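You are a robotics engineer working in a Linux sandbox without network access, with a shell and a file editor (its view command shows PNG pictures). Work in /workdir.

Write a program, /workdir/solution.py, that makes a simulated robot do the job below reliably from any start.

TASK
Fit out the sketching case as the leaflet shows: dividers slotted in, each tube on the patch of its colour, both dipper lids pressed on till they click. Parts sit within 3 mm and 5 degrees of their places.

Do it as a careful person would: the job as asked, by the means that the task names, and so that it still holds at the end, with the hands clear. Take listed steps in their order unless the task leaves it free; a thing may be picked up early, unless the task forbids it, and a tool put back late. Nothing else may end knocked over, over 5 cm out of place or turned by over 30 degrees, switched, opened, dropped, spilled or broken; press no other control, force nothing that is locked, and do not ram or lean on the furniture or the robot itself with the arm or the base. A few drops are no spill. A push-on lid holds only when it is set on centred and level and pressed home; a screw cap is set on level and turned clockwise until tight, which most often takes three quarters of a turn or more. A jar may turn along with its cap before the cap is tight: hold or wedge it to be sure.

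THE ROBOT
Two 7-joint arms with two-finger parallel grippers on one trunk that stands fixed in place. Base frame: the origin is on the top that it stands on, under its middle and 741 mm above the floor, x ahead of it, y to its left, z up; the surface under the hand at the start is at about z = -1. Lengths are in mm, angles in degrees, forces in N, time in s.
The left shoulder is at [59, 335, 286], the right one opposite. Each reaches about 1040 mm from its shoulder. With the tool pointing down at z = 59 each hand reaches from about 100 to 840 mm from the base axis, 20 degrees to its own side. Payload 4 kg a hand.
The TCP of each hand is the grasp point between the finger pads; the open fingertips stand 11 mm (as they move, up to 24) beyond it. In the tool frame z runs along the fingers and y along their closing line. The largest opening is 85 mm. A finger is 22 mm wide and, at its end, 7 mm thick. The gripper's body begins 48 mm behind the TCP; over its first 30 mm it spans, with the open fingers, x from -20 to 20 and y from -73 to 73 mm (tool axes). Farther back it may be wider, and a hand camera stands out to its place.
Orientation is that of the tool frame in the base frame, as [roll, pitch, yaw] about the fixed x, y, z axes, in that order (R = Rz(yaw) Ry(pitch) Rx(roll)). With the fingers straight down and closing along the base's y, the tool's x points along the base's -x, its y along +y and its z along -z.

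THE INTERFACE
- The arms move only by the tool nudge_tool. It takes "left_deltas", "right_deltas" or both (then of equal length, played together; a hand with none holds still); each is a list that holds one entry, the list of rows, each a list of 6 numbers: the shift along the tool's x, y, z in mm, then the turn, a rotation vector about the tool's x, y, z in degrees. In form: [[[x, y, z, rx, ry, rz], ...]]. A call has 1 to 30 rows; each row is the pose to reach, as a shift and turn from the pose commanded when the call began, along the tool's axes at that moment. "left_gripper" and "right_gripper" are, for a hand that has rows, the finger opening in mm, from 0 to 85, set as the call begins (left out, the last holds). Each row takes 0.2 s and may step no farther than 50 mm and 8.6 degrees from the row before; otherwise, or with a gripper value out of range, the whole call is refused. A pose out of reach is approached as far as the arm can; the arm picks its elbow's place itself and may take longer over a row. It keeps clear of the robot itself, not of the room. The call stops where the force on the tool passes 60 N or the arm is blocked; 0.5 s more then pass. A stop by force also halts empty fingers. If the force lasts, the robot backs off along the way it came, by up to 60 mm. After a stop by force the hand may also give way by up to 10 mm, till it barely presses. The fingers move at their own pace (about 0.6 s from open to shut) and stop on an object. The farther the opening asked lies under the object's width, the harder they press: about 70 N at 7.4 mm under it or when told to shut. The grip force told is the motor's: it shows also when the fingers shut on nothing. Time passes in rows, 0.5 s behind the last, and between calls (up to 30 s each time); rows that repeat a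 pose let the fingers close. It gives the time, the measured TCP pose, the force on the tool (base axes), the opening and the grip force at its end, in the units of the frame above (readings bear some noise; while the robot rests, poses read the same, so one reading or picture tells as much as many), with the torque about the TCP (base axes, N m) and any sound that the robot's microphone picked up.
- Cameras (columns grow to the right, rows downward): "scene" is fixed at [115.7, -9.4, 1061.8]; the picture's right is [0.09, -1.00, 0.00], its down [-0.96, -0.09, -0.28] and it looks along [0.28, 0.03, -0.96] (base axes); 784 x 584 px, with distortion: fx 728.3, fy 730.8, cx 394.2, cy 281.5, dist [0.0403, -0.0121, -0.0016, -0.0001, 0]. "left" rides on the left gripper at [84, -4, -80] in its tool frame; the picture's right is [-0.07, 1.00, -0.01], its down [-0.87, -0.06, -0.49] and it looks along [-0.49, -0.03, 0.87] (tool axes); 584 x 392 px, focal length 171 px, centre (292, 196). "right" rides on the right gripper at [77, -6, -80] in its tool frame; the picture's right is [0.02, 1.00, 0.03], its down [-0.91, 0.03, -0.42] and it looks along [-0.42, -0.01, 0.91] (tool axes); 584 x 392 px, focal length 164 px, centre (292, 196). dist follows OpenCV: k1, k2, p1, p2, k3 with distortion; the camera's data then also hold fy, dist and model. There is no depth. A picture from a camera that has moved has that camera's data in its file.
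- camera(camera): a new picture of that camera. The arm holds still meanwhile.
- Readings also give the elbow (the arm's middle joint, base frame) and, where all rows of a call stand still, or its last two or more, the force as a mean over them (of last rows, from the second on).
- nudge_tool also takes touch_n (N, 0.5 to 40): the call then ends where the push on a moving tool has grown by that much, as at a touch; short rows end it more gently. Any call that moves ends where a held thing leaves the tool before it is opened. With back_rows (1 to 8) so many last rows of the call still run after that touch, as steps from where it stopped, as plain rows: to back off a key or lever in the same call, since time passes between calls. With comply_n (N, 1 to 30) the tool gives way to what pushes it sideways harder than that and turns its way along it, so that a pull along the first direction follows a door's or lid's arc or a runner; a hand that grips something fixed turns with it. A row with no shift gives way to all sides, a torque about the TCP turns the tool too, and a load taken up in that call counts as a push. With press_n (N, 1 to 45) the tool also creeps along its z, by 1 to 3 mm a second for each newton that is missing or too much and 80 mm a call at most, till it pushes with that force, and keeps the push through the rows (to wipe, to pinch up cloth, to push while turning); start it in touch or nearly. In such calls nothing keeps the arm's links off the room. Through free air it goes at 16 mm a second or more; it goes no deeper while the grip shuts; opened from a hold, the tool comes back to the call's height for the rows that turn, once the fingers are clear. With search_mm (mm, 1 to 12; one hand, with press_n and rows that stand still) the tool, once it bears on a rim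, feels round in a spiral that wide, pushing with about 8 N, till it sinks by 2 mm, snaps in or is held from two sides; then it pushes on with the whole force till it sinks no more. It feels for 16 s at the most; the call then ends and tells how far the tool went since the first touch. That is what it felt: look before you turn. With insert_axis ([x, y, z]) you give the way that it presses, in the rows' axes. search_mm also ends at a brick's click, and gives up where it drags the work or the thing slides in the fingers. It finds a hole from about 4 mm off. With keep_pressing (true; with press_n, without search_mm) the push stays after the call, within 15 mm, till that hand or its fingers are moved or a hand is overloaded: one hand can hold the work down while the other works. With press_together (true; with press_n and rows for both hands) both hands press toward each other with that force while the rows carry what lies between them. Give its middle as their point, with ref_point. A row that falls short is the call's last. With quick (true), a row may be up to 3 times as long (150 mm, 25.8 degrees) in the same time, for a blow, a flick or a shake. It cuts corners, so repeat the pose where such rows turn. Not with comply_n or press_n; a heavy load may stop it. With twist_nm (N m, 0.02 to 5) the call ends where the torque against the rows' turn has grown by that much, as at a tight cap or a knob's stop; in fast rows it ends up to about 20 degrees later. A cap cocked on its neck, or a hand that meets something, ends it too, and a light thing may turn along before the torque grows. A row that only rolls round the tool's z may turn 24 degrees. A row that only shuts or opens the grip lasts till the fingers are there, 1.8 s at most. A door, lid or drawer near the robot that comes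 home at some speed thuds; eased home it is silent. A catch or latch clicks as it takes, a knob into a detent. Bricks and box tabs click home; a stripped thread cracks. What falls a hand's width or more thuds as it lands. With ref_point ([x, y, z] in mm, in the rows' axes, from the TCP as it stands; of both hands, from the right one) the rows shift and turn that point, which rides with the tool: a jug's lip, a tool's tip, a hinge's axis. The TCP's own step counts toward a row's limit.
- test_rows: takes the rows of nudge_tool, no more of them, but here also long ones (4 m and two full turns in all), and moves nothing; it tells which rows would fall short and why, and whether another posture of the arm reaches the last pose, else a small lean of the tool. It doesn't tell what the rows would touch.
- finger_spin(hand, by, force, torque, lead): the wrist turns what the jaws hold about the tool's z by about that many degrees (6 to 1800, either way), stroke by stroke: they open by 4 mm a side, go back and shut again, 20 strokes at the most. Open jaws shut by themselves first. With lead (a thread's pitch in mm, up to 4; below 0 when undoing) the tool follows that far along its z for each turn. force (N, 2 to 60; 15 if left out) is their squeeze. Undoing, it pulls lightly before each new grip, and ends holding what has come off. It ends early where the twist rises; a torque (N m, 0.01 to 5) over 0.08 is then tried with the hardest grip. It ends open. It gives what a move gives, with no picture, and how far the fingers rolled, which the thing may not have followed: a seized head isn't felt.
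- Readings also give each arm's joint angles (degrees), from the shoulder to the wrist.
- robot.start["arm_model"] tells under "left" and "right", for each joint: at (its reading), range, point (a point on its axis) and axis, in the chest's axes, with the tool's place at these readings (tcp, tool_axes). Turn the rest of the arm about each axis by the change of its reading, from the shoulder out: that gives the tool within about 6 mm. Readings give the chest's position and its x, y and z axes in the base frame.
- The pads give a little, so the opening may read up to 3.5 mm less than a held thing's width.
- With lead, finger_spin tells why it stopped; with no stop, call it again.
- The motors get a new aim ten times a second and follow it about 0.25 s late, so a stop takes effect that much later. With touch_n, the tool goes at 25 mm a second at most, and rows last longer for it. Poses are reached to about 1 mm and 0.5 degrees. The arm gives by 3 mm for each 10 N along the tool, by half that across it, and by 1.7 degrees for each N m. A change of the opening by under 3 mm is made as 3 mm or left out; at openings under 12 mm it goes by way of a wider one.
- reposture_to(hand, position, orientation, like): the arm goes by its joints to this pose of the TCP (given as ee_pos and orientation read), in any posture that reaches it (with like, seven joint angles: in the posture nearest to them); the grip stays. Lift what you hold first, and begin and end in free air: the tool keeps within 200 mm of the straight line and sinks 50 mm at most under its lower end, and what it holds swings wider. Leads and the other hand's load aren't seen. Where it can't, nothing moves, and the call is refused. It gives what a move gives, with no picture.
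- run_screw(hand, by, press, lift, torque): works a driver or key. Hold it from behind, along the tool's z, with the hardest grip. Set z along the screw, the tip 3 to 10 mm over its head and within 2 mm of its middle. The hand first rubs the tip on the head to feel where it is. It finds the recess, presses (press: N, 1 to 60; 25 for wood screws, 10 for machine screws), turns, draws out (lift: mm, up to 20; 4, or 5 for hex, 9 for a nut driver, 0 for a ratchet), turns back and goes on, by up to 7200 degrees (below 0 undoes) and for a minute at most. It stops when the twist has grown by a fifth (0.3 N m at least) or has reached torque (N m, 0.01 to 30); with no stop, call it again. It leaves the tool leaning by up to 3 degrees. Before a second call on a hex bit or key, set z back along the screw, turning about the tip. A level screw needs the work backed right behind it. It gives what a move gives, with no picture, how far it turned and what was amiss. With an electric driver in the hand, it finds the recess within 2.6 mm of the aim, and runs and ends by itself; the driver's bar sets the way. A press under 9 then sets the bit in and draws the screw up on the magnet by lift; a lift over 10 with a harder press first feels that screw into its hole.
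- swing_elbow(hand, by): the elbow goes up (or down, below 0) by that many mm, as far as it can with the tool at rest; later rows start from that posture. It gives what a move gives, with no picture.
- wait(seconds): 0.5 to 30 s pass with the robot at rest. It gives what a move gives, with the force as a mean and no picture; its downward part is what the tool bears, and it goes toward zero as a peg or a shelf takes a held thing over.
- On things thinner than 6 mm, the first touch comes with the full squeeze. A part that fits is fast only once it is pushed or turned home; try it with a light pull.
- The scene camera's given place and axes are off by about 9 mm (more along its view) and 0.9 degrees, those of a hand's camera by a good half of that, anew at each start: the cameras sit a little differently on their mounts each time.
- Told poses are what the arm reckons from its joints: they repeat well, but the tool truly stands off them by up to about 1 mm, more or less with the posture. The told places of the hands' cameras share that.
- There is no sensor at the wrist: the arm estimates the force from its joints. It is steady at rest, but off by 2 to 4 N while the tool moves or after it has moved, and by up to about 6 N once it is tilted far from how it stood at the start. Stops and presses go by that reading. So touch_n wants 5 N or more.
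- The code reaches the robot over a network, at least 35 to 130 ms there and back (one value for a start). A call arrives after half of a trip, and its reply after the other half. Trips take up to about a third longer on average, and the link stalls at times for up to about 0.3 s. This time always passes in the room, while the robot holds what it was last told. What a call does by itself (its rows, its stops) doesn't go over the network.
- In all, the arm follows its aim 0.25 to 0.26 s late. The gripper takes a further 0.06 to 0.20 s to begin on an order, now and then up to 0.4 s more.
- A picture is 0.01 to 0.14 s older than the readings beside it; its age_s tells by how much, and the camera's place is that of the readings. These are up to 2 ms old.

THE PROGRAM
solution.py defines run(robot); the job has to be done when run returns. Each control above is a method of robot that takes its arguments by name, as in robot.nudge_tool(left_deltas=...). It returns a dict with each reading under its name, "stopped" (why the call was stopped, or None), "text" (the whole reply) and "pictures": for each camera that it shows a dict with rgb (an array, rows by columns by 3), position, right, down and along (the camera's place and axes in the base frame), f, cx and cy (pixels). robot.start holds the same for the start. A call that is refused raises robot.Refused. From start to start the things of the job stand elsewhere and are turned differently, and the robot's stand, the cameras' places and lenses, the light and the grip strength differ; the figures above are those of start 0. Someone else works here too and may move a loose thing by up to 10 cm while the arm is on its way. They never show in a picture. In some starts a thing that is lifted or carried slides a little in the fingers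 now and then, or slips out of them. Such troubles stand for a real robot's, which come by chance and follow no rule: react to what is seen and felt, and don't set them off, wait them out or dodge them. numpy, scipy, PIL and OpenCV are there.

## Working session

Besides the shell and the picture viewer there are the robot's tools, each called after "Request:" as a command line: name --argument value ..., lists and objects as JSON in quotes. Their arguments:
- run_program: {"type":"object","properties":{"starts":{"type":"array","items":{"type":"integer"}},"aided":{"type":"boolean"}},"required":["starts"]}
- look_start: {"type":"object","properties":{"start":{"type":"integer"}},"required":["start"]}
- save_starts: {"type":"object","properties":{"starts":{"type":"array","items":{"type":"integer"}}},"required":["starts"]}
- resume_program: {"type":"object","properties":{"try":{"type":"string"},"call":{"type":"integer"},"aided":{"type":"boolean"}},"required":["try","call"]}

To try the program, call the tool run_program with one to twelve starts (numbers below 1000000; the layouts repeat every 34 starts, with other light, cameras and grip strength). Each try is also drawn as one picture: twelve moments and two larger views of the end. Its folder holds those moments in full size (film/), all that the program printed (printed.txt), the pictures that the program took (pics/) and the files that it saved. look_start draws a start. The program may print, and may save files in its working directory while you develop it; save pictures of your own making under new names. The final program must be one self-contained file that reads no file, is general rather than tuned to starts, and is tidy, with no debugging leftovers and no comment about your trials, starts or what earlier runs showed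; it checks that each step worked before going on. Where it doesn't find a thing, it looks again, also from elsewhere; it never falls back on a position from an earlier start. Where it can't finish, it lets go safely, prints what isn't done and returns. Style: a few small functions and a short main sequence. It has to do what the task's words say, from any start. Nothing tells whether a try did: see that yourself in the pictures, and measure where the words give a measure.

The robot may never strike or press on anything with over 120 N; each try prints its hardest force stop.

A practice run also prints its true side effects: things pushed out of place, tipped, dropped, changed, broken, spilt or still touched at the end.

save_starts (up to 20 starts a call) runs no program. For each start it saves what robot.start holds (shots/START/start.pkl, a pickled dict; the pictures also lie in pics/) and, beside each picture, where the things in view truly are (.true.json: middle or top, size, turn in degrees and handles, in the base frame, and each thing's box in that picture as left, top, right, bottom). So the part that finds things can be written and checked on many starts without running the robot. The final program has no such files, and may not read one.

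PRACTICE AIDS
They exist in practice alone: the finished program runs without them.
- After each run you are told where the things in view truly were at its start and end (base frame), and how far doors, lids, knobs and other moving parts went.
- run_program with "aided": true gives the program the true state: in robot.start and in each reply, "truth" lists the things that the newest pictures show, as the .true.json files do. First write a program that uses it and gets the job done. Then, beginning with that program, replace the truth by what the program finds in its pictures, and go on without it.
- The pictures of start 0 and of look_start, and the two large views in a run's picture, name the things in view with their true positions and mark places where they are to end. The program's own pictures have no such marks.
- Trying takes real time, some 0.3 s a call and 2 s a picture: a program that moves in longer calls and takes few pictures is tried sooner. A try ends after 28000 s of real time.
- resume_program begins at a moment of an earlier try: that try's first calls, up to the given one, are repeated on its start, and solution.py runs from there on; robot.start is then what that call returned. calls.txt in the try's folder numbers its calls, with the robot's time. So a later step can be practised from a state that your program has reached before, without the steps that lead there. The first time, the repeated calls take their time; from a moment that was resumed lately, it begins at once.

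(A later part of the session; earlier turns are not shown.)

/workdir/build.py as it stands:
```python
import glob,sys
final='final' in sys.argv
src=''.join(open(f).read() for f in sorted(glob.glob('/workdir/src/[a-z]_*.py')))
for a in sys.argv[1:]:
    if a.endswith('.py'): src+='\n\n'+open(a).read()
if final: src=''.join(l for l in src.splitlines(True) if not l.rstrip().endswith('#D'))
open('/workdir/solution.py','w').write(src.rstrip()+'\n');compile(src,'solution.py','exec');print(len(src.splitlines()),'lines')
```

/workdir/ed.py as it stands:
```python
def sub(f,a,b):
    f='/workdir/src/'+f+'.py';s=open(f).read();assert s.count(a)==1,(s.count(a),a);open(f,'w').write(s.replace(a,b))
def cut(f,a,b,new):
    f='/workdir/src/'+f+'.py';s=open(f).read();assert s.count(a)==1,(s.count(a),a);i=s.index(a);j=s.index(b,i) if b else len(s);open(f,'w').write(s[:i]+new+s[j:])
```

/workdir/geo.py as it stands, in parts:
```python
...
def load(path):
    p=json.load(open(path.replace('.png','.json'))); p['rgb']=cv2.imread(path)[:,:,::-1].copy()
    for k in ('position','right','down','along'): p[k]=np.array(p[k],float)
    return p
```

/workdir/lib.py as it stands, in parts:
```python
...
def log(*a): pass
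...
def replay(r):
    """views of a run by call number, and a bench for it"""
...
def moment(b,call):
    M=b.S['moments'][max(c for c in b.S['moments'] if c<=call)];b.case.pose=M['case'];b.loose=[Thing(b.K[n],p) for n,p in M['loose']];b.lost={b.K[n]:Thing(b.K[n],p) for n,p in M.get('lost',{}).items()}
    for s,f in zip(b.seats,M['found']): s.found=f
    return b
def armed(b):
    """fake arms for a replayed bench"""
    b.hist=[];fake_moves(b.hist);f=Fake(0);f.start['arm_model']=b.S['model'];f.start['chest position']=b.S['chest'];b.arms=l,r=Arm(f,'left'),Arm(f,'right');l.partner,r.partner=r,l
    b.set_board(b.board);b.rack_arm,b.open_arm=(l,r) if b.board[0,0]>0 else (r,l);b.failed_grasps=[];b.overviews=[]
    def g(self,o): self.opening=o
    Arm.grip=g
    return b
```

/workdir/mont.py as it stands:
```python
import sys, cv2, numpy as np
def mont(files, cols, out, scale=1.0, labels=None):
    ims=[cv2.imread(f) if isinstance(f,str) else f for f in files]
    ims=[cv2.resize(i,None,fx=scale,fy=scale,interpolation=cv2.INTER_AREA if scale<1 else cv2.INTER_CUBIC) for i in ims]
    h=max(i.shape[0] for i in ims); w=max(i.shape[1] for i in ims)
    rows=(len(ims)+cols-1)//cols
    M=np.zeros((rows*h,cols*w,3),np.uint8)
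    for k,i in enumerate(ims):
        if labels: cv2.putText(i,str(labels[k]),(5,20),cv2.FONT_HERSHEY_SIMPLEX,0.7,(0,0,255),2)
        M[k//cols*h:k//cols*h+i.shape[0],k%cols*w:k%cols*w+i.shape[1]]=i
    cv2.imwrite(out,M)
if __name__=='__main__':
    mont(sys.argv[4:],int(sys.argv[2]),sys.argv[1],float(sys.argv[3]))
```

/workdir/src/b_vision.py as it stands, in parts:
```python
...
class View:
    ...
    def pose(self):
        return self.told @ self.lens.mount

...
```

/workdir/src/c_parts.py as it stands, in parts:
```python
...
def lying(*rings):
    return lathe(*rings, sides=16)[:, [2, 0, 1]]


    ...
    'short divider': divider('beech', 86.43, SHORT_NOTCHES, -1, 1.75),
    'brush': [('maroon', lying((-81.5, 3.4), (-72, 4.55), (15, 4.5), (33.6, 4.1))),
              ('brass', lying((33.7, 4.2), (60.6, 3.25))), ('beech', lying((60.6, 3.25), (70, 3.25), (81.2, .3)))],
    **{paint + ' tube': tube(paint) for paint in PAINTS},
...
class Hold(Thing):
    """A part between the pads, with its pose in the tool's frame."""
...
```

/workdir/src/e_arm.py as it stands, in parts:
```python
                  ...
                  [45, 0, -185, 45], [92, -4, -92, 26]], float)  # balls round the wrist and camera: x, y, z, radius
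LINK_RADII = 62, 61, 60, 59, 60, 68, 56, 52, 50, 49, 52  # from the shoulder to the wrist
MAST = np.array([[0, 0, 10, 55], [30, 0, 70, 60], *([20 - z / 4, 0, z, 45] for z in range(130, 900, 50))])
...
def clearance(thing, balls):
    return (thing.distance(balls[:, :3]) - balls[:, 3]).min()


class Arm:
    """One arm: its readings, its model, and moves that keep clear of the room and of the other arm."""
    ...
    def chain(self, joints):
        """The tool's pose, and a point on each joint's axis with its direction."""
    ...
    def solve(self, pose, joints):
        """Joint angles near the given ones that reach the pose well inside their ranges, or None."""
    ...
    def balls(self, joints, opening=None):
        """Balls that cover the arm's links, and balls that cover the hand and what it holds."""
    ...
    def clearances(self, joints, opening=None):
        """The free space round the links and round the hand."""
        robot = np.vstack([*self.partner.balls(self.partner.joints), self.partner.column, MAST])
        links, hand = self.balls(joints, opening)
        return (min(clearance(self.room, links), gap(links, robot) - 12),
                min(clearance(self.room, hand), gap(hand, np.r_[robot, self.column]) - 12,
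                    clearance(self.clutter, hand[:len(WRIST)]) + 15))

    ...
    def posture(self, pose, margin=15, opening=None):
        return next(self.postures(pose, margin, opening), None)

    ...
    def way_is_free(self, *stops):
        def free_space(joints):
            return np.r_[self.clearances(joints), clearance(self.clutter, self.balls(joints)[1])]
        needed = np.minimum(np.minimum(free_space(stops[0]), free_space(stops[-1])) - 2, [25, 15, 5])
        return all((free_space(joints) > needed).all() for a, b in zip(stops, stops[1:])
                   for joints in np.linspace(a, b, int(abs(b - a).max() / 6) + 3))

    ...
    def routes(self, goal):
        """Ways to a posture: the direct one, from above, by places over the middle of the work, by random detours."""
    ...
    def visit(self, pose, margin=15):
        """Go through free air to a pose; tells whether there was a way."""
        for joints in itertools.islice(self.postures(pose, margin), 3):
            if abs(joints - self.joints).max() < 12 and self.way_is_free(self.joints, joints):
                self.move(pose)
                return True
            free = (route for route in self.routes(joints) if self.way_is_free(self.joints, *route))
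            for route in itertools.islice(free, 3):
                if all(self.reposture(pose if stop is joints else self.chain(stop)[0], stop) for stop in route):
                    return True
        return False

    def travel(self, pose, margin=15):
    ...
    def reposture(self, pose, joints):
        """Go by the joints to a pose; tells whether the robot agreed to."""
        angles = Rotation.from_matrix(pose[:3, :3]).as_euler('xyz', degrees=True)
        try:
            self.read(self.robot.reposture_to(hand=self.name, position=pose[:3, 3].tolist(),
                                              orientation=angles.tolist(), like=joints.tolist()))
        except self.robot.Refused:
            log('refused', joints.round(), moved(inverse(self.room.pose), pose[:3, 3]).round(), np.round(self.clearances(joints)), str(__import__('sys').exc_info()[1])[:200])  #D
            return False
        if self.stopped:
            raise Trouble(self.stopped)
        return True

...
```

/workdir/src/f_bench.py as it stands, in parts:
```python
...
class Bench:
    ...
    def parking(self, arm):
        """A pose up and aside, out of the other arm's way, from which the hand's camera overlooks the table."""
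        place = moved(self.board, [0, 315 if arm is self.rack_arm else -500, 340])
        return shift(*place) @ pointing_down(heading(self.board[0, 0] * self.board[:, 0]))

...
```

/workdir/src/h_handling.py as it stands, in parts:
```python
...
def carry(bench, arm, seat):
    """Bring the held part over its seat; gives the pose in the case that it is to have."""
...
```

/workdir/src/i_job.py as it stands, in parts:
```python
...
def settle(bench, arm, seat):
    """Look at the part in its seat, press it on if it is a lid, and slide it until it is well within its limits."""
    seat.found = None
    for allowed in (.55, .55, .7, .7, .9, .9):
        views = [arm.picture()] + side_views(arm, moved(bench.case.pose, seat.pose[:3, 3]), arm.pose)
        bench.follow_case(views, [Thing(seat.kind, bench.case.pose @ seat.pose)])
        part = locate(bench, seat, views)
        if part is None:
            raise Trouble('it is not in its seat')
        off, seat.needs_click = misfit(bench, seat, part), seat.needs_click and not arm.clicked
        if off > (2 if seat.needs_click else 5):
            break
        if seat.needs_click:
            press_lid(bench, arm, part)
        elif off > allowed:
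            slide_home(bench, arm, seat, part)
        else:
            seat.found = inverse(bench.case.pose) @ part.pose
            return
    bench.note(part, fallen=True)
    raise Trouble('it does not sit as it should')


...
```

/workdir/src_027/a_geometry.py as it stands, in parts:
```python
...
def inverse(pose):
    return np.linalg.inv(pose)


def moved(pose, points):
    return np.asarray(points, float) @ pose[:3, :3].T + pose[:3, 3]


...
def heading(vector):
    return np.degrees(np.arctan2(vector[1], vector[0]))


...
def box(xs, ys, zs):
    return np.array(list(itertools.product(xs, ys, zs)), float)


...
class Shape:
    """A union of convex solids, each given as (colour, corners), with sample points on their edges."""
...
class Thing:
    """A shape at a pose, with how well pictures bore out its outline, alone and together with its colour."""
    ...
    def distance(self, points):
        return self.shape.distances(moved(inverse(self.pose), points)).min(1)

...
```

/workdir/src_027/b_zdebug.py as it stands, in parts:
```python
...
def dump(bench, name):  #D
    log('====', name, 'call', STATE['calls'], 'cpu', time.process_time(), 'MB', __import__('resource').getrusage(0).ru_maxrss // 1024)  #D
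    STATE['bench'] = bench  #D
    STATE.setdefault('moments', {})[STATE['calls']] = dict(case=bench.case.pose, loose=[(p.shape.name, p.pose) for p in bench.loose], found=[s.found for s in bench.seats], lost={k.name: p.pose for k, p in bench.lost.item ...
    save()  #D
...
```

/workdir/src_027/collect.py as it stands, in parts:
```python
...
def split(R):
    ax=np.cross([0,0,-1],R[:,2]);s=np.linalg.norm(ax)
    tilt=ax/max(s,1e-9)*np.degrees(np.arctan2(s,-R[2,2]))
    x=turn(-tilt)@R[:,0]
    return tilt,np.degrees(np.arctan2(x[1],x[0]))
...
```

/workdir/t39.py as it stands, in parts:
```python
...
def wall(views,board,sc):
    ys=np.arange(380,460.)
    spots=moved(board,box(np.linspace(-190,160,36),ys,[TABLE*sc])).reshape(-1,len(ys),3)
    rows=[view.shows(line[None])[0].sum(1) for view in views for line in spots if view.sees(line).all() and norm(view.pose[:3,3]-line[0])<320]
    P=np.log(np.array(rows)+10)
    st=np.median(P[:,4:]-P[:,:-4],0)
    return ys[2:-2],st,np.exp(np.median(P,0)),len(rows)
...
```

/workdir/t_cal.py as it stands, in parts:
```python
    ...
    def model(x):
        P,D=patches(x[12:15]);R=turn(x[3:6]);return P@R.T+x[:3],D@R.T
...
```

View /workdir/runs/029_start83/film/10_1282s.png

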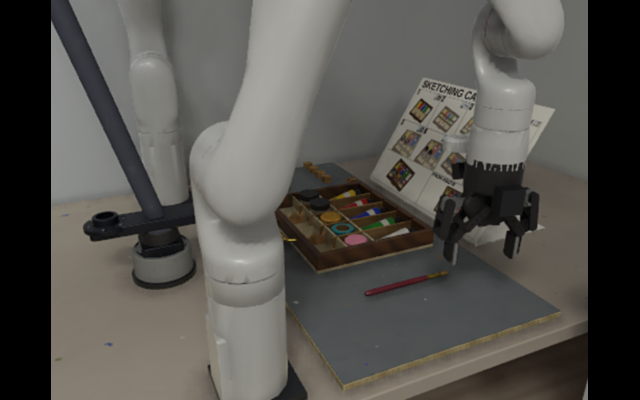

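```bash
cd /workdir && cat > t60.py <<'E'
from lib import *
import re
b=replay('029_start83');armed(moment(b,763));l,r=b.arms
e=[e for e in b.S['seen'] if e['n']==763][0]
r.joints=r.posture(b.parking(r));r.pose=b.parking(r)
l.pose=e['tool'];l.joints=l.solve(l.pose,np.array([-1,23,-4,128,-1,54,88.]));l.opening=10;l.held=Hold(b.K['brush'],e['held'][1],9.4)
seat=[s for s in b.seats if s.found is None][0]
def rep(self,pose,joints):
    print('  to',joints.round(),np.round(self.clearances(joints)),moved(inverse(b.board),pose[:3,3]).round());self.pose,self.joints=pose,joints;return True
Arm.reposture=rep
print(l.joints.round(),l.clearances(l.joints))
j0=l.joints
carry(b,l,seat)
for j in np.linspace(j0,l.joints,15): print(j.round(),np.round(l.clearances(j)),round(clearance(l.clutter,l.balls(j)[1])))
# least link clearance to the wall in all runs
for f in sorted(glob.glob('runs/02[2-9]*/state.pkl')):
    r_=f.split('/')[1]
    try: b=armed(replay(r_))
    except Exception as ex: continue
    l=b.arms[0];wall=Thing(Shape([(None,box([-2000,2000],[max(410,385*b.scale+28.5),900],[-900,2000]))]),b.board)
    a=b.rack_arm;out=[]
    for x in open(f'runs/{r_}/log.txt'):
        m=re.match(r' *\. (\d+) %s .* J \[(.*?)\]'%a.name[0],x)
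        if m:
            j=np.array(m[2].split(),float)
            if a.side*j[0]>12 and j[1]>5: continue
            links,_=a.balls(j);c=wall.distance(links[:,:3])-links[:,3];out.append((round(c.min()),int(c.argmin()),m[1],'BLOCK' if 'blocked' in x else '',m[2]))
    out.sort()
    if out and out[0][0]<24: print(r_,'%.3f'%b.scale,a.name,b.board[:2,3].round(),round(heading(b.board[:,0]),1),out[:2])
E
python3 t60.py
```

```text
[ -2.  23.  -4. 128.  -1.  54.  88.] (np.float64(26.007974173857406), np.float64(36.09243482953843))
  to [  78.   24.   16.  121.   14.   30. -166.] [ 88. 127.] [-79.  -0. 110.]
[ -2.  23.  -4. 128.  -1.  54.  88.] [26. 36.] 41
[  4.  23.  -3. 128.   0.  52.  70.] [39. 47.] 32
[ 10.  23.  -1. 127.   1.  50.  52.] [44. 64.] 20
[ 15.  23.   0. 127.   3.  49.  34.] [49. 88.] 12
[ 21.  23.   2. 126.   4.  47.  15.] [ 54. 101.] 9
[ 27.  23.   3. 126.   5.  45.  -3.] [ 58. 107.] 11
[ 32.  23.   4. 125.   6.  44. -21.] [ 63. 117.] 16
[ 38.  23.   6. 124.   7.  42. -39.] [ 67. 126.] 23
[ 44.  23.   7. 124.   8.  40. -57.] [ 71. 136.] 27
[ 50.  23.   9. 123.   9.  39. -76.] [ 75. 137.] 23
[ 55.  24.  10. 123.  10.  37. -94.] [ 78. 139.] 20
[  61.   24.   12.  122.   11.   35. -112.] [ 81. 141.] 21
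[  67.   24.   13.  122.   12.   34. -130.] [ 84. 143.] 26
[  72.   24.   14.  121.   13.   32. -148.] [ 86. 141.] 34
[  78.   24.   16.  121.   14.   30. -166.] [ 88. 127.] 41
022_start1 0.970 left [461.  70.] 7.5 [(0, 10, '223', '', ' 6 34 29 114 -26 38 32'), (1, 10, '227', '', ' 7 32 30 113 -24 40 30')]
022_start10 0.981 left [341.  60.] 4.2 [(-3, 10, '219', '', ' 11 31 39 133 -42 30 57'), (-2, 10, '217', '', ' 9 33 36 133 -45 27 60')]
022_start12 0.978 left [384.  67.] 5.7 [(-1, 10, '58', '', '-18 19 -1 123 0 38 101'), (0, 10, '211', '', ' 12 32 40 130 -41 31 54')]
022_start14 0.964 left [393. -19.] -6.7 [(6, 5, '772', '', ' -9 12 -16 141 7 28 -160'), (9, 5, '1320', '', ' 1 29 -1 103 0 48 144')]
022_start15 1.038 left [362.   8.] 0.5 [(14, 5, '730', '', ' -9 15 -1 140 2 44 95'), (18, 5, '728', '', ' -7 15 -1 140 1 25 94')]
022_start19 1.029 right [529. -52.] -179.7 [(19, 10, '58', '', ' 13 33 34 102 -23 52 122'), (44, 10, '64', '', '-5 22 2 70 -1 88 7')]
022_start2 1.028 left [425.   4.] -4.9 [(16, 10, '761', '', '-23 -1 -10 137 -2 44 109'), (25, 10, '758', '', ' -6 22 -2 123 1 35 98')]
022_start20 1.035 left [452. -11.] -4.4 [(4, 5, '937', '', '-21 13 -18 141 8 27 90'), (19, 5, '935', '', ' -4 24 -3 119 2 36 93')]
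022_start21 0.967 left [458.  21.] -1.5 [(18, 5, '186', '', ' -3 38 -2 110 0 32 3'), (18, 5, '187', '', ' -3 38 -2 110 0 32 3')]
022_start23 0.979 left [437.  71.] 5.0 [(6, 10, '210', '', '-13 28 2 116 2 36 8'), (10, 10, '154', '', '-14 23 1 122 -1 35 11')]
022_start32 1.028 left [406.  -1.] -1.7 [(-1, 5, '705', '', ' -6 33 -40 130 -11 5 62'), (3, 5, '695', '', ' -4 38 -38 131 -11 0 64')]
022_start5 1.029 left [426.  54.] 5.7 [(-1, 5, '1086', '', '-43 10 -37 141 12 31 90'), (-1, 5, '1256', '', '-42 10 -35 141 11 32 92')]
023_start0 0.995 left [401.   5.] -5.8 [(7, 10, '342', '', ' -7 2 5 139 -1 38 85'), (9, 10, '173', '', ' -3 23 1 115 0 41 9')]
023_start11 1.004 left [352.  57.] 4.2 [(21, 5, '180', '', '-12 28 0 134 -2 18 10'), (22, 5, '181', '', '-12 26 0 133 -2 21 10')]
023_start4 0.983 left [519.  54.] 4.2 [(-7, 5, '599', '', ' 35 -7 -34 141 62 44 65'), (2, 10, '59', '', ' 12 36 34 98 -24 54 118')]
023_start6 1.028 left [457. -22.] -5.7 [(13, 5, '183', '', ' 0 40 -2 104 0 36 4'), (14, 5, '184', '', ' 0 39 -2 104 0 37 4')]
023_start7 0.991 left [481.  25.] -3.9 [(-4, 10, '57', '', ' 12 36 29 96 -21 54 118'), (12, 10, '151', '', ' -5 31 1 106 0 43 10')]
023_start9 0.987 left [473.  27.] 2.2 [(-4, 10, '58', '', ' 12 31 29 105 -19 49 113'), (6, 5, '968', '', ' -6 24 -2 122 1 35 91')]
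024_start9 0.987 left [473.  27.] 2.2 [(19, 5, '1', '', '-1 12 3 84 0 84 2')]
025_start0 0.997 left [401.   4.] -5.4 [(17, 10, '3321', '', ' -8 9 0 140 0 36 103'), (17, 10, '3385', '', ' -3 0 6 138 2 52 103')]
025_start19 1.028 right [529. -52.] -179.5 [(19, 10, '58', '', ' 9 35 28 98 -20 53 147'), (28, 10, '979', '', '-6 59 -1 46 1 74 96')]
025_start24 1.041 left [441.   2.] -0.6 [(6, 5, '910', '', '-15 13 -38 141 6 38 63'), (26, 5, '123', '', ' -1 26 -1 116 1 38 0')]
025_start33 1.020 left [412.  78.] 6.3 [(21, 5, '183', '', '-16 32 0 125 -3 24 12'), (23, 10, '743', '', ' -9 23 12 136 3 51 103')]
025_start9 0.988 left [473.  27.] 2.2 [(19, 5, '196', '', ' -1 10 -17 141 6 30 131'), (24, 5, '4457', '', ' 6 7 -17 141 4 33 118')]
027_start0 0.998 left [401.   4.] -5.6 [(14, 10, '1174', '', ' -5 0 5 138 2 52 104'), (18, 10, '1145', '', ' 8 17 16 132 -3 46 106')]
027_start13 1.008 left [443.  32.] 2.7 [(17, 10, '731', '', ' 3 16 15 133 -4 46 103'), (24, 5, '739', '', ' -4 20 -3 124 -1 50 89')]
027_start19 1.025 right [528. -52.] -179.5 [(18, 10, '58', '', ' 9 35 28 97 -20 53 147'), (27, 10, '289', '', ' 32 10 55 135 -13 40 101')]
027_start28 0.983 left [495.   9.] -5.0 [(23, 5, '718', '', ' -4 29 -3 110 2 41 95'), (27, 5, '747', '', ' -4 25 -2 119 2 36 96')]
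028_start68 0.997 left [401.   5.] -5.5 [(19, 10, '808', '', ' 5 17 12 132 -2 47 104'), (21, 10, '835', '', ' 4 16 11 135 -7 30 107')]
028_start84 1.002 left [437. -44.] -6.4 [(12, 5, '2153', '', ' 8 4 -17 141 2 36 -117'), (26, 0, '1998', '', ' 62 4 -18 141 2 35 82')]
028_start86 1.012 left [437.  19.] -2.1 [(20, 10, '966', '', '-22 0 -10 138 -2 43 106'), (21, 5, '182', '', ' -4 38 -1 109 1 33 4')]
028_start87 1.026 right [528. -53.] -179.2 [(20, 10, '59', '', ' 9 35 28 97 -20 53 148'), (27, 10, '189', '', '-8 31 1 99 -1 50 9')]
028_start97 1.025 left [478. -35.] -5.8 [(17, 5, '530', '', '-10 6 -35 141 6 34 100'), (26, 5, '124', '', ' 5 32 -1 104 1 44 -1')]
028_start98 0.989 left [491.  19.] -3.2 [(20, 10, '780', '', ' 4 17 14 132 -4 41 107'), (26, 5, '185', '', '-2 40 0 97 0 44 5')]
029_start100 1.023 left [405.  -1.] -1.6 [(20, 10, '769', '', ' 5 20 12 135 -2 50 101'), (23, 10, '738', '', ' 6 18 12 131 -7 32 102')]
029_start70 1.030 left [425.   4.] -4.7 [(20, 10, '772', '', '-24 -1 -12 137 -2 43 108'), (28, 10, '855', '', ' 4 18 12 133 -6 30 107')]
029_start71 1.017 left [446.  80.] 6.3 [(18, 10, '697', '', '-20 16 -1 134 3 44 100'), (19, 10, '728', '', ' -8 21 13 134 1 50 104')]
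029_start73 1.034 left [426.  55.] 5.7 [(9, 5, '753', '', '-21 18 -35 141 23 26 51'), (24, 10, '726', '', '-15 2 2 138 1 50 101')]
029_start77 0.984 left [474.  26.] 2.5 [(21, 5, '799', '', ' 1 14 -18 141 10 26 60'), (22, 10, '825', '', ' 4 19 12 131 -8 31 101')]
029_start78 0.981 left [341.  59.] 4.2 [(12, 5, '180', '', '-14 28 -3 136 0 15 8'), (12, 5, '181', '', '-14 28 -3 136 0 15 8')]
029_start82 0.967 left [393. -19.] -6.5 [(22, 5, '699', '', ' 1 8 1 141 -1 35 97'), (22, 10, '730', '', '-23 -10 -18 126 -2 74 102')]
029_start83 1.037 left [362.   8.] 0.4 [(10, 5, '764', 'BLOCK', ' -7 24 -6 129 -18 46 64'), (18, 10, '752', '', ' 2 21 12 136 -2 48 101')]
029_start88 1.032 left [452. -12.] -4.6 [(12, 5, '569', '', '-11 16 -36 141 20 28 39'), (29, 10, '183', '', ' 8 35 12 106 -11 40 15')]
029_start91 0.988 left [437.  70.] 4.8 [(18, 10, '690', '', '-31 0 -12 138 0 47 104'), (25, 5, '184', '', '-10 35 0 119 0 27 5')]
```

```bash
cd /workdir && cat > t61.py <<'E'
from lib import *
import re
rows=[]
for f in sorted(glob.glob('runs/02[7-9]*/state.pkl')):
    r_=f.split('/')[1]
    try: b=armed(replay(r_))
    except Exception as ex: continue
    calls={}
    for x in open(f'runs/{r_}/calls.txt'):
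        w=x.split()
        if w and w[0].isdigit(): calls[int(w[0])]=(float(w[1]),w[3])
    last={}
    for x in open(f'runs/{r_}/log.txt'):
        m=re.match(r' *\. (\d+) ([lr]) t ([\d.]+) .* w ([\d.]+) ([\d.]+) J \[(.*?)\]',x)
        if m:
            n=int(m[1]);j=np.array(m[6].split(),float);t=float(m[3])
            k=next((k for k in range(n,n+30) if k in calls and abs(calls[k][0]-t)<.11),None)
            if m[2] in last and k and calls[k][1]=='reposture_to' and k>1:
                rows.append((r_,n,m[2],t-calls[k-1][0],last[m[2]],j,float(m[5]),calls[k-1][1]))
            last[m[2]]=j
print(b.arms[0].model['range'])
pickle.dump(rows,open('rep.pkl','wb'))
d=np.array([abs(r[5]-r[4]) for r in rows]);t=np.array([r[3] for r in rows]);print(len(rows))
import matplotlib;matplotlib.use('Agg');import matplotlib.pyplot as P
P.figure(figsize=(12,7));P.scatter(d.max(1),t,s=4,c=['r' if r[6]>2 else 'b' for r in rows]);P.ylim(0,25);P.savefig('v/s.png')
E
python3 t61.py
```

```text
[[-175.  175.]
 [-126.  126.]
 [-175.  175.]
 [   2.  145.]
 [-175.  175.]
 [-117.  117.]
 [-175.  175.]]
7829Traceback (most recent call last):
  File "/workdir/t61.py", line 24, in <module>
    import matplotlib;matplotlib.use('Agg');import matplotlib.pyplot as P
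    ^^^^^^^^^^^^^^^^^
ModuleNotFoundError: No module named 'matplotlib'
```

```bash
cd /workdir && cat > t62.py <<'E'
from lib import *
rows=pickle.load(open('rep.pkl','rb'))
d=np.array([abs(r[5]-r[4]) for r in rows]);t=np.array([r[3] for r in rows])
im=np.full((620,1100,3),255,np.uint8)
for s in range(0,21,2): cv2.line(im,(0,600-30*s),(1100,600-30*s),(220,220,220));cv2.putText(im,str(s),(2,598-30*s),0,.4,(0,0,0))
for a in range(0,360,50): cv2.putText(im,str(a),(20+3*a,615),0,.4,(0,0,0))
for r,x,y in zip(rows,d.max(1),t): cv2.circle(im,(int(20+3*x),int(600-30*min(y,19.8))),2,(0,0,255) if r[6]>2 else (255,0,0),-1)
cv2.imwrite('v/s.png',im)
E
python3 t62.py
```

```text
(no output)
```

View /workdir/v/s.png

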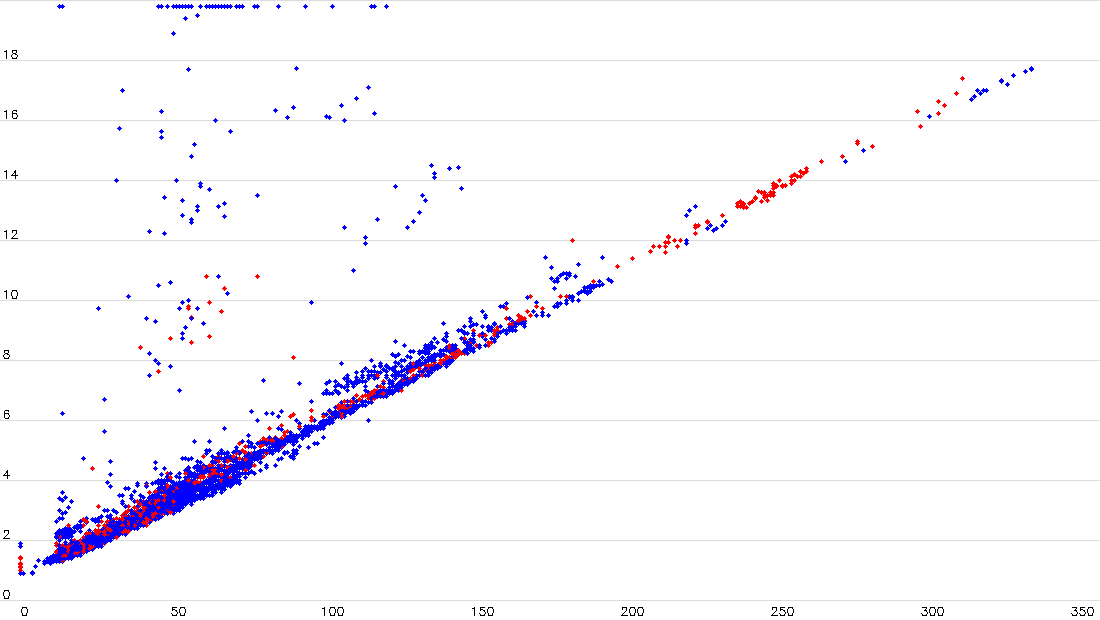

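```bash
cd /workdir && cat > t63.py <<'E'
from lib import *
import re
b=replay('029_start83');armed(moment(b,763));l,r=b.arms
e=[e for e in b.S['seen'] if e['n']==763][0];e2=[e for e in b.S['seen'] if e['n']==765][0]
r.joints=r.posture(b.parking(r));r.pose=b.parking(r)
seat=[s for s in b.seats if s.found is None][0];print(seat.pose[:3,3])
def rep(self,pose,joints):
    print('  to',joints.round(),np.round(self.clearances(joints)),moved(inverse(b.board),pose[:3,3]).round());self.pose,self.joints=pose,joints;return True
Arm.reposture=rep
l.pose=e['tool'];l.joints=j0=np.array([-1.4,23,-4,128,-1,54,88.]);l.opening=10;l.held=Hold(b.K['brush'],e2['held'][1],9.4)
carry(b,l,seat);goal=l.joints;l.joints=j0
print([round(clearance(l.clutter,l.balls(j)[1]),1) for j in np.linspace(j0,goal,45)])
print([round(l.chain(j)[0][2,3]) for j in np.linspace(j0,goal,45)])
n=0
for route in l.routes(goal):
    ok=l.way_is_free(j0,*route)
    if ok or n<3: print(ok,[s.round().astype(int).tolist() for s in route[:-1]]);n+=1
    if n>12: break
E
python3 t63.py; grep -c refused runs/029_*/log.txt; grep -B2 refused runs/02[89]_*/log.txt | cut -c1-330 | head -40
```

```text
[-74.1    0.    19.97]
  to [  78.   24.   16.  121.   14.   31. -166.] [ 88. 127.] [-79.  -1. 110.]
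[np.float64(40.7), np.float64(39.3), np.float64(36.8), np.float64(32.3), np.float64(27.9), np.float64(23.9), np.float64(20.2), np.float64(17.1), np.float64(14.4), np.float64(12.3), np.float64(10.5), np.float64(9.3), np.float64(8.6), np.float64(8.4), np.float64(8.7), np.float64(9.3), np.float64(10.4), np.float64(11.9), np.float64(13.7), np.float64(15.8), np.float64(18.1), np.float64(20.5), np.float64(22.9), np.float64(25.3), np.float64(26.6), np.float64(26.6), np.float64(26.4), np.float64(24.6), np.float64(23.2), np.float64(21.9), np.float64(21.0), np.float64(20.4), np.float64(20.2), np.float64(20.3), np.float64(20.8), np.float64(21.7), np.float64(22.9), np.float64(24.6), np.float64(26.6), np.float64(29.0), np.float64(31.7), np.float64(34.7), np.float64(38.0), np.float64(39.9), np.float64(41.5)]
[118, 117, 116, 115, 113, 112, 111, 110, 109, 109, 108, 107, 106, 106, 105, 105, 104, 104, 104, 103, 103, 103, 103, 103, 103, 103, 104, 104, 104, 105, 105, 106, 106, 107, 108, 109, 109, 110, 111, 112, 113, 115, 116, 117, 119]
True []
True [[39, 13, 6, 117, 6, 60, -37]]
True [[-2, 11, -4, 121, -2, 73, 88], [79, 14, 16, 113, 13, 48, -163]]
True [[41, 21, 0, 107, 0, 53, -39]]
True [[41, 21, 0, 107, 0, 53, 88], [41, 21, 0, 107, 0, 53, -166]]
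True [[-2, 11, -4, 121, -2, 73, 88], [41, 21, 0, 107, 0, 53, 88], [41, 21, 0, 107, 0, 53, -166], [79, 14, 16, 113, 13, 48, -163]]
True [[61, 33, 0, 86, 0, 61, -39]]
True [[61, 33, 0, 86, 0, 61, 88], [61, 33, 0, 86, 0, 61, -166]]
True [[-2, 11, -4, 121, -2, 73, 88], [61, 33, 0, 86, 0, 61, 88], [61, 33, 0, 86, 0, 61, -166], [79, 14, 16, 113, 13, 48, -163]]
True [[53, 15, 0, 96, 0, 69, -39]]
True [[53, 15, 0, 96, 0, 69, 88], [53, 15, 0, 96, 0, 69, -166]]
True [[-2, 11, -4, 121, -2, 73, 88], [53, 15, 0, 96, 0, 69, 88], [53, 15, 0, 96, 0, 69, -166], [79, 14, 16, 113, 13, 48, -163]]
True [[40, 0, 0, 91, 0, 88, -39]]
runs/029_start100/log.txt:0
runs/029_start70/log.txt:1
runs/029_start71/log.txt:0
runs/029_start73/log.txt:0
runs/029_start77/log.txt:0
runs/029_start78/log.txt:0
runs/029_start82/log.txt:0
runs/029_start83/log.txt:0
runs/029_start88/log.txt:0
runs/029_start89/log.txt:0
runs/029_start91/log.txt:0
runs/029_start99/log.txt:0
runs/028_start84/log.txt-truehold blue tube [-0.94 0.04 -3.14] tilt 7 10.12
runs/028_start84/log.txt- . 551 r t 875.7 [ 56.92 -186.19 116.28] az -179.1 [ 15.04 -15.61] F [ 1.8 -0.9 -0.3] M [ 0.09 0.09 -0.03] w 15.1 47.1 J [ 3 22 -2 126 -39 18 -152]  
runs/028_start84/log.txt:refused [ 27. 31. -1. 107. -9. 20. 156.] [ 91. -6. 116.] [241. 122.]
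--
runs/028_start84/log.txt-hold [-0.36 -0.98 -0.02 -0.01 0.8 0.42] 0.67 slid [-0.32 -0.93 -0.12 -0.05 1.19 0.41] 0.67 w 0.36 45.7
runs/028_start84/log.txt-truehold yellow tube [-0.57 -1.32 -2.72] tilt 6 9.61
runs/028_start84/log.txt:refused [ 59. 57. 1. 50. 10. 66. 125.] [ 56. -186. 114.] [ 99. 131.]
--
runs/028_start85/log.txt-hold [-0.12 -0.45 -0.41 -0.01 0.31 0.32] 0.52 slid [ 0.01 -0.43 -0.45 -0.01 1.17 0.45] 0.56 w 0.51 32.1
runs/028_start85/log.txt-truehold white tube [-0.84 -1.1 -3.45] tilt 6 9.93
runs/028_start85/log.txt:refused [ 54. 51. 1. 63. 11. 59. 121.] [ 53. -186. 113.] [106. 130.]
--
runs/028_start97/log.txt-hold [-0.32 -0.05 -0.1 0.02 1.19 0.12] 0.49 slid [-0.28 -0.1 -0.18 0.03 1.97 0.07] 0.48 w 0.63 58.4
runs/028_start97/log.txt-truehold green tube [-1.29 -0.36 -2.43] tilt 7 10.21
runs/028_start97/log.txt:refused [ 55. 60. 1. 43. 9. 70. 129.] [ 56. -186. 115.] [115. 131.]
runs/028_start97/log.txt:refused [62. 63. 2. 27. 3. 83. 11.] [ -26. -269. 151.] [127. 95.]
runs/028_start97/log.txt- . 345 l t 578.0 [-123.58 -335.68 98.57] az 46.38 [-4.18 -2.51] F [ 0.3 -0.1 -3.3] M [-0.14 -0.17 -0.23] w 15.7 58.7 J [ 70 69 3 23 -2 83 -109]  
runs/028_start97/log.txt:refused [ 55. 58. 1. 30. 9. 84. 131.] [ 55. -185. 205.] [114. 194.]
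runs/028_start97/log.txt:refused [ 59. 60. 14. 43. -3. 69. 134.] [ 56. -186. 115.] [121. 131.]
runs/028_start97/log.txt:refused [64. 63. 9. 27. -3. 83. 13.] [ -27. -270. 151.] [129. 94.]
runs/028_start97/log.txt- . 346 l t 579.1 [-123.58 -335.68 98.57] az 46.38 [-4.18 -2.51] F [ 0.3 -0.3 -3.4] M [-0.12 -0.15 -0.23] w 15.7 58.7 J [ 70 69 3 23 -2 83 -109]  
runs/028_start97/log.txt:refused [ 58. 58. 14. 31. -3. 83. 135.] [ 55. -185. 205.] [118. 194.]
runs/028_start97/log.txt:refused [ 49. 61. -17. 42. 26. 72. 122.] [ 56. -186. 115.] [109. 131.]
runs/028_start97/log.txt:refused [60. 64. -7. 26. 11. 84. 9.] [ -27. -266. 149.] [125. 97.]
runs/028_start97/log.txt- . 347 l t 580.1 [-123.58 -335.68 98.57] az 46.38 [-4.18 -2.51] F [ 0.4 -0.2 -3.3] M [-0.13 -0.13 -0.24] w 15.7 58.5 J [ 70 69 3 23 -2 83 -109]  
runs/028_start97/log.txt:refused [ 51. 59. -17. 30. 25. 85. 127.] [ 56. -185. 205.] [109. 194.]
runs/028_start97/log.txt:refused [ 44. 49. 1. 64. 9. 56. 138.] [ 94. -55. 115.] [ 93. 124.]
--
runs/028_start97/log.txt-hold [-0.59 0.38 0.24 -0.01 0.96 -0.13] 0.45 slid [-0.52 0.33 0.02 0.04 2.33 -0.21] 0.42 w 0.63 57.5
runs/028_start97/log.txt-truehold blue tube [-0.29 0.49 -3.18] tilt 8 9.93
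runs/028_start97/log.txt:refused [ 55. 59. 1. 43. 10. 69. 128.] [ 56. -185. 115.] [115. 130.]
runs/028_start97/log.txt:refused [ 64. 67. -14. 20. 21. 87. -11.] [ -57. -298. 154.] [116. 77.]
runs/028_start97/log.txt- . 392 l t 658.7 [-173.46 -363.25 98.27] az 81.08 [-2.16 -4.12] F [ 1.9 -1.7 -2.1] M [ 0.13 -0.08 -0.07] w 15.7 57.5 J [ 73 76 -30 10 32 92 -153]  
runs/028_start97/log.txt:refused [ 55. 57. 1. 31. 10. 83. 130.] [ 56. -185. 205.] [114. 194.]
runs/028_start97/log.txt:refused [ 60. 59. 14. 44. -3. 68. 133.] [ 56. -185. 115.] [121. 130.]
runs/028_start97/log.txt:refused [66. 67. -8. 21. 15. 87. -9.] [ -64. -299. 149.] [110. 79.]
runs/028_start97/log.txt- . 393 l t 659.9 [-173.46 -363.25 98.27] az 81.08 [-2.16 -4.12] F [ 1.8 -1.8 -2.2] M [ 0.14 -0.07 -0.07] w 15.7 57.4 J [ 73 76 -30 10 32 92 -153]  
runs/028_start97/log.txt:refused [ 58. 57. 14. 32. -2. 82. 134.] [ 56. -185. 205.] [118. 194.]
runs/028_start97/log.txt:refused [ 50. 61. -17. 43. 27. 71. 121.] [ 56. -185. 115.] [109. 130.]
runs/028_start97/log.txt:refused [ 62. 67. -23. 20. 29. 88. -13.] [ -50. -293. 155.] [119. 79.]
```

```bash
cd /workdir && rm -rf src_029 && cp -r src src_029 && cat > e1.py <<'E'
from ed import *
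sub('e_arm', """            for route in itertools.islice(free, 3):
                if all(self.reposture(pose if stop is joints else self.chain(stop)[0], stop) for stop in route):
                    return True
        return False
""", """            if any(self.follow(route, pose) for route in itertools.islice(free, 3)):
                return True
        return False

    def follow(self, route, pose):
        \"\"\"Go along a route to its pose, in legs that leave the robot no choice of way; tells whether it agreed to.\"\"\"
        *stops, goal = (joints for a, b in zip([self.joints, *route], route)
                        for joints in np.linspace(a, b, int(abs(b - a).max() / 130) + 2)[1:])
        return all(self.reposture(self.chain(stop)[0], stop) for stop in stops) and self.reposture(pose, goal)
""")
sub('e_arm', "LINK_RADII = 62, 61, 60, 59, 60, 68, 56,", "LINK_RADII = 62, 61, 60, 59, 62, 76, 58,")
sub('c_parts', """    'brush': [('maroon', lying((-81.5, 3.4), (-72, 4.55), (15, 4.5), (33.6, 4.1))),
              ('brass', lying((33.7, 4.2), (60.6, 3.25))), ('beech', lying((60.6, 3.25), (70, 3.25), (81.2, .3)))],""",
"""    'brush': [('maroon', lying((-80.6, 3.4), (-71.1, 4.55), (15.9, 4.5), (34.5, 4.1))),
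              ('brass', lying((34.6, 4.2), (61.5, 3.25))), ('beech', lying((61.5, 3.25), (70.9, 3.25), (82.1, .3)))],""")
sub('i_job', "for allowed in (.55, .55, .7, .7, .9, .9):", "for allowed in (.5, .55, .7, .7, .9, .9):")
E
python3 e1.py && timeout 570 python3 t15.py
```

```text
022_start1  greL7 t9  13s  116
028_start68  whiR32 t24  dipL3 t0  lidL3 t22  19s  122
029_start70  bluL8 t2  dipL3* t0  dipL3* t0  lidL0 t0  20s  113
029_start71  greR59 t24  16s  131
023_start4  bluR27 t17  12s  120
029_start73  greL8 t2  tapL19 t3  19s  118
028_start75  whiR25 t21  bluL7 t8  13s  115
023_start6  bluR27 t17  dipL3 t0  spoL32* t5  25s  116
029_start77  bluL26* t16  lidL0 t0  14s  117
018_start8  redL25 t0  17s  117
023_start11  bluL8* t4  lidL0 t0  18s  120
029_start78  bluL29 t23  dipL3 t0  soaL5 t0  bruL37 t30  28s  136
022_start12  bluR30 t18  tapL5 t0  17s  117
027_start13  bluL8 t4  tapR31 t13  spoL7 t0  29s  113
029_start82  whiR30 t15  bluL13* t12  dipL3* t0  spoL7 t0  24s  117
028_start84  bluR26 t10  yelL7* t1  lidL0 t0  spoL7 t0  27s  111
028_start85  bluL25* t19  lidL0 t0  21s  109
028_start86  bluL7 t12  lidL20 t11  16s  120
029_start83  greL6* t1  bluL6* t0  dipL3 t0  76s  123
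029_start88  whiL9 t11  dipL3 t0  16s  116
028_start87  lidL71 t14  31s  118
029_start89  greR58S t6  bluL7 t12  yelR34 t9  spoR34 t27  22s  120
028_start90  greR26 t14  bluR25 t14  yelL12 t6  16s  117
027_start24  yelR27 t16  dipL19 t17  16s  111
029_start91  bluL27* t9  spoL7 t0  20s  134
028_start93  bluL28 t11  13s  115
019_start26  bluR31 t8  12s  124
027_start28  bluL27 t1  14s  114
028_start95  yelL7* t1  lidL0 t0  14s  112
028_start98  greL9 t12  yelL26 t15  13s  120
028_start97  lidL11 t9  14s  115
029_start99  bluL26* t8  lidL6 t21  14s  110
029_start100  bluL17 t10  redR90S t10  lidL0 t0  lidL0* t0  tapL5* t0  22s  125
028_start101  bluR32 t30  lidL0 t0  16s  112
```

```bash
cd /workdir && python3 build.py && wc -l solution.py && python3 -c "import solution"
```

```text
1941 lines
1941 solution.py
```

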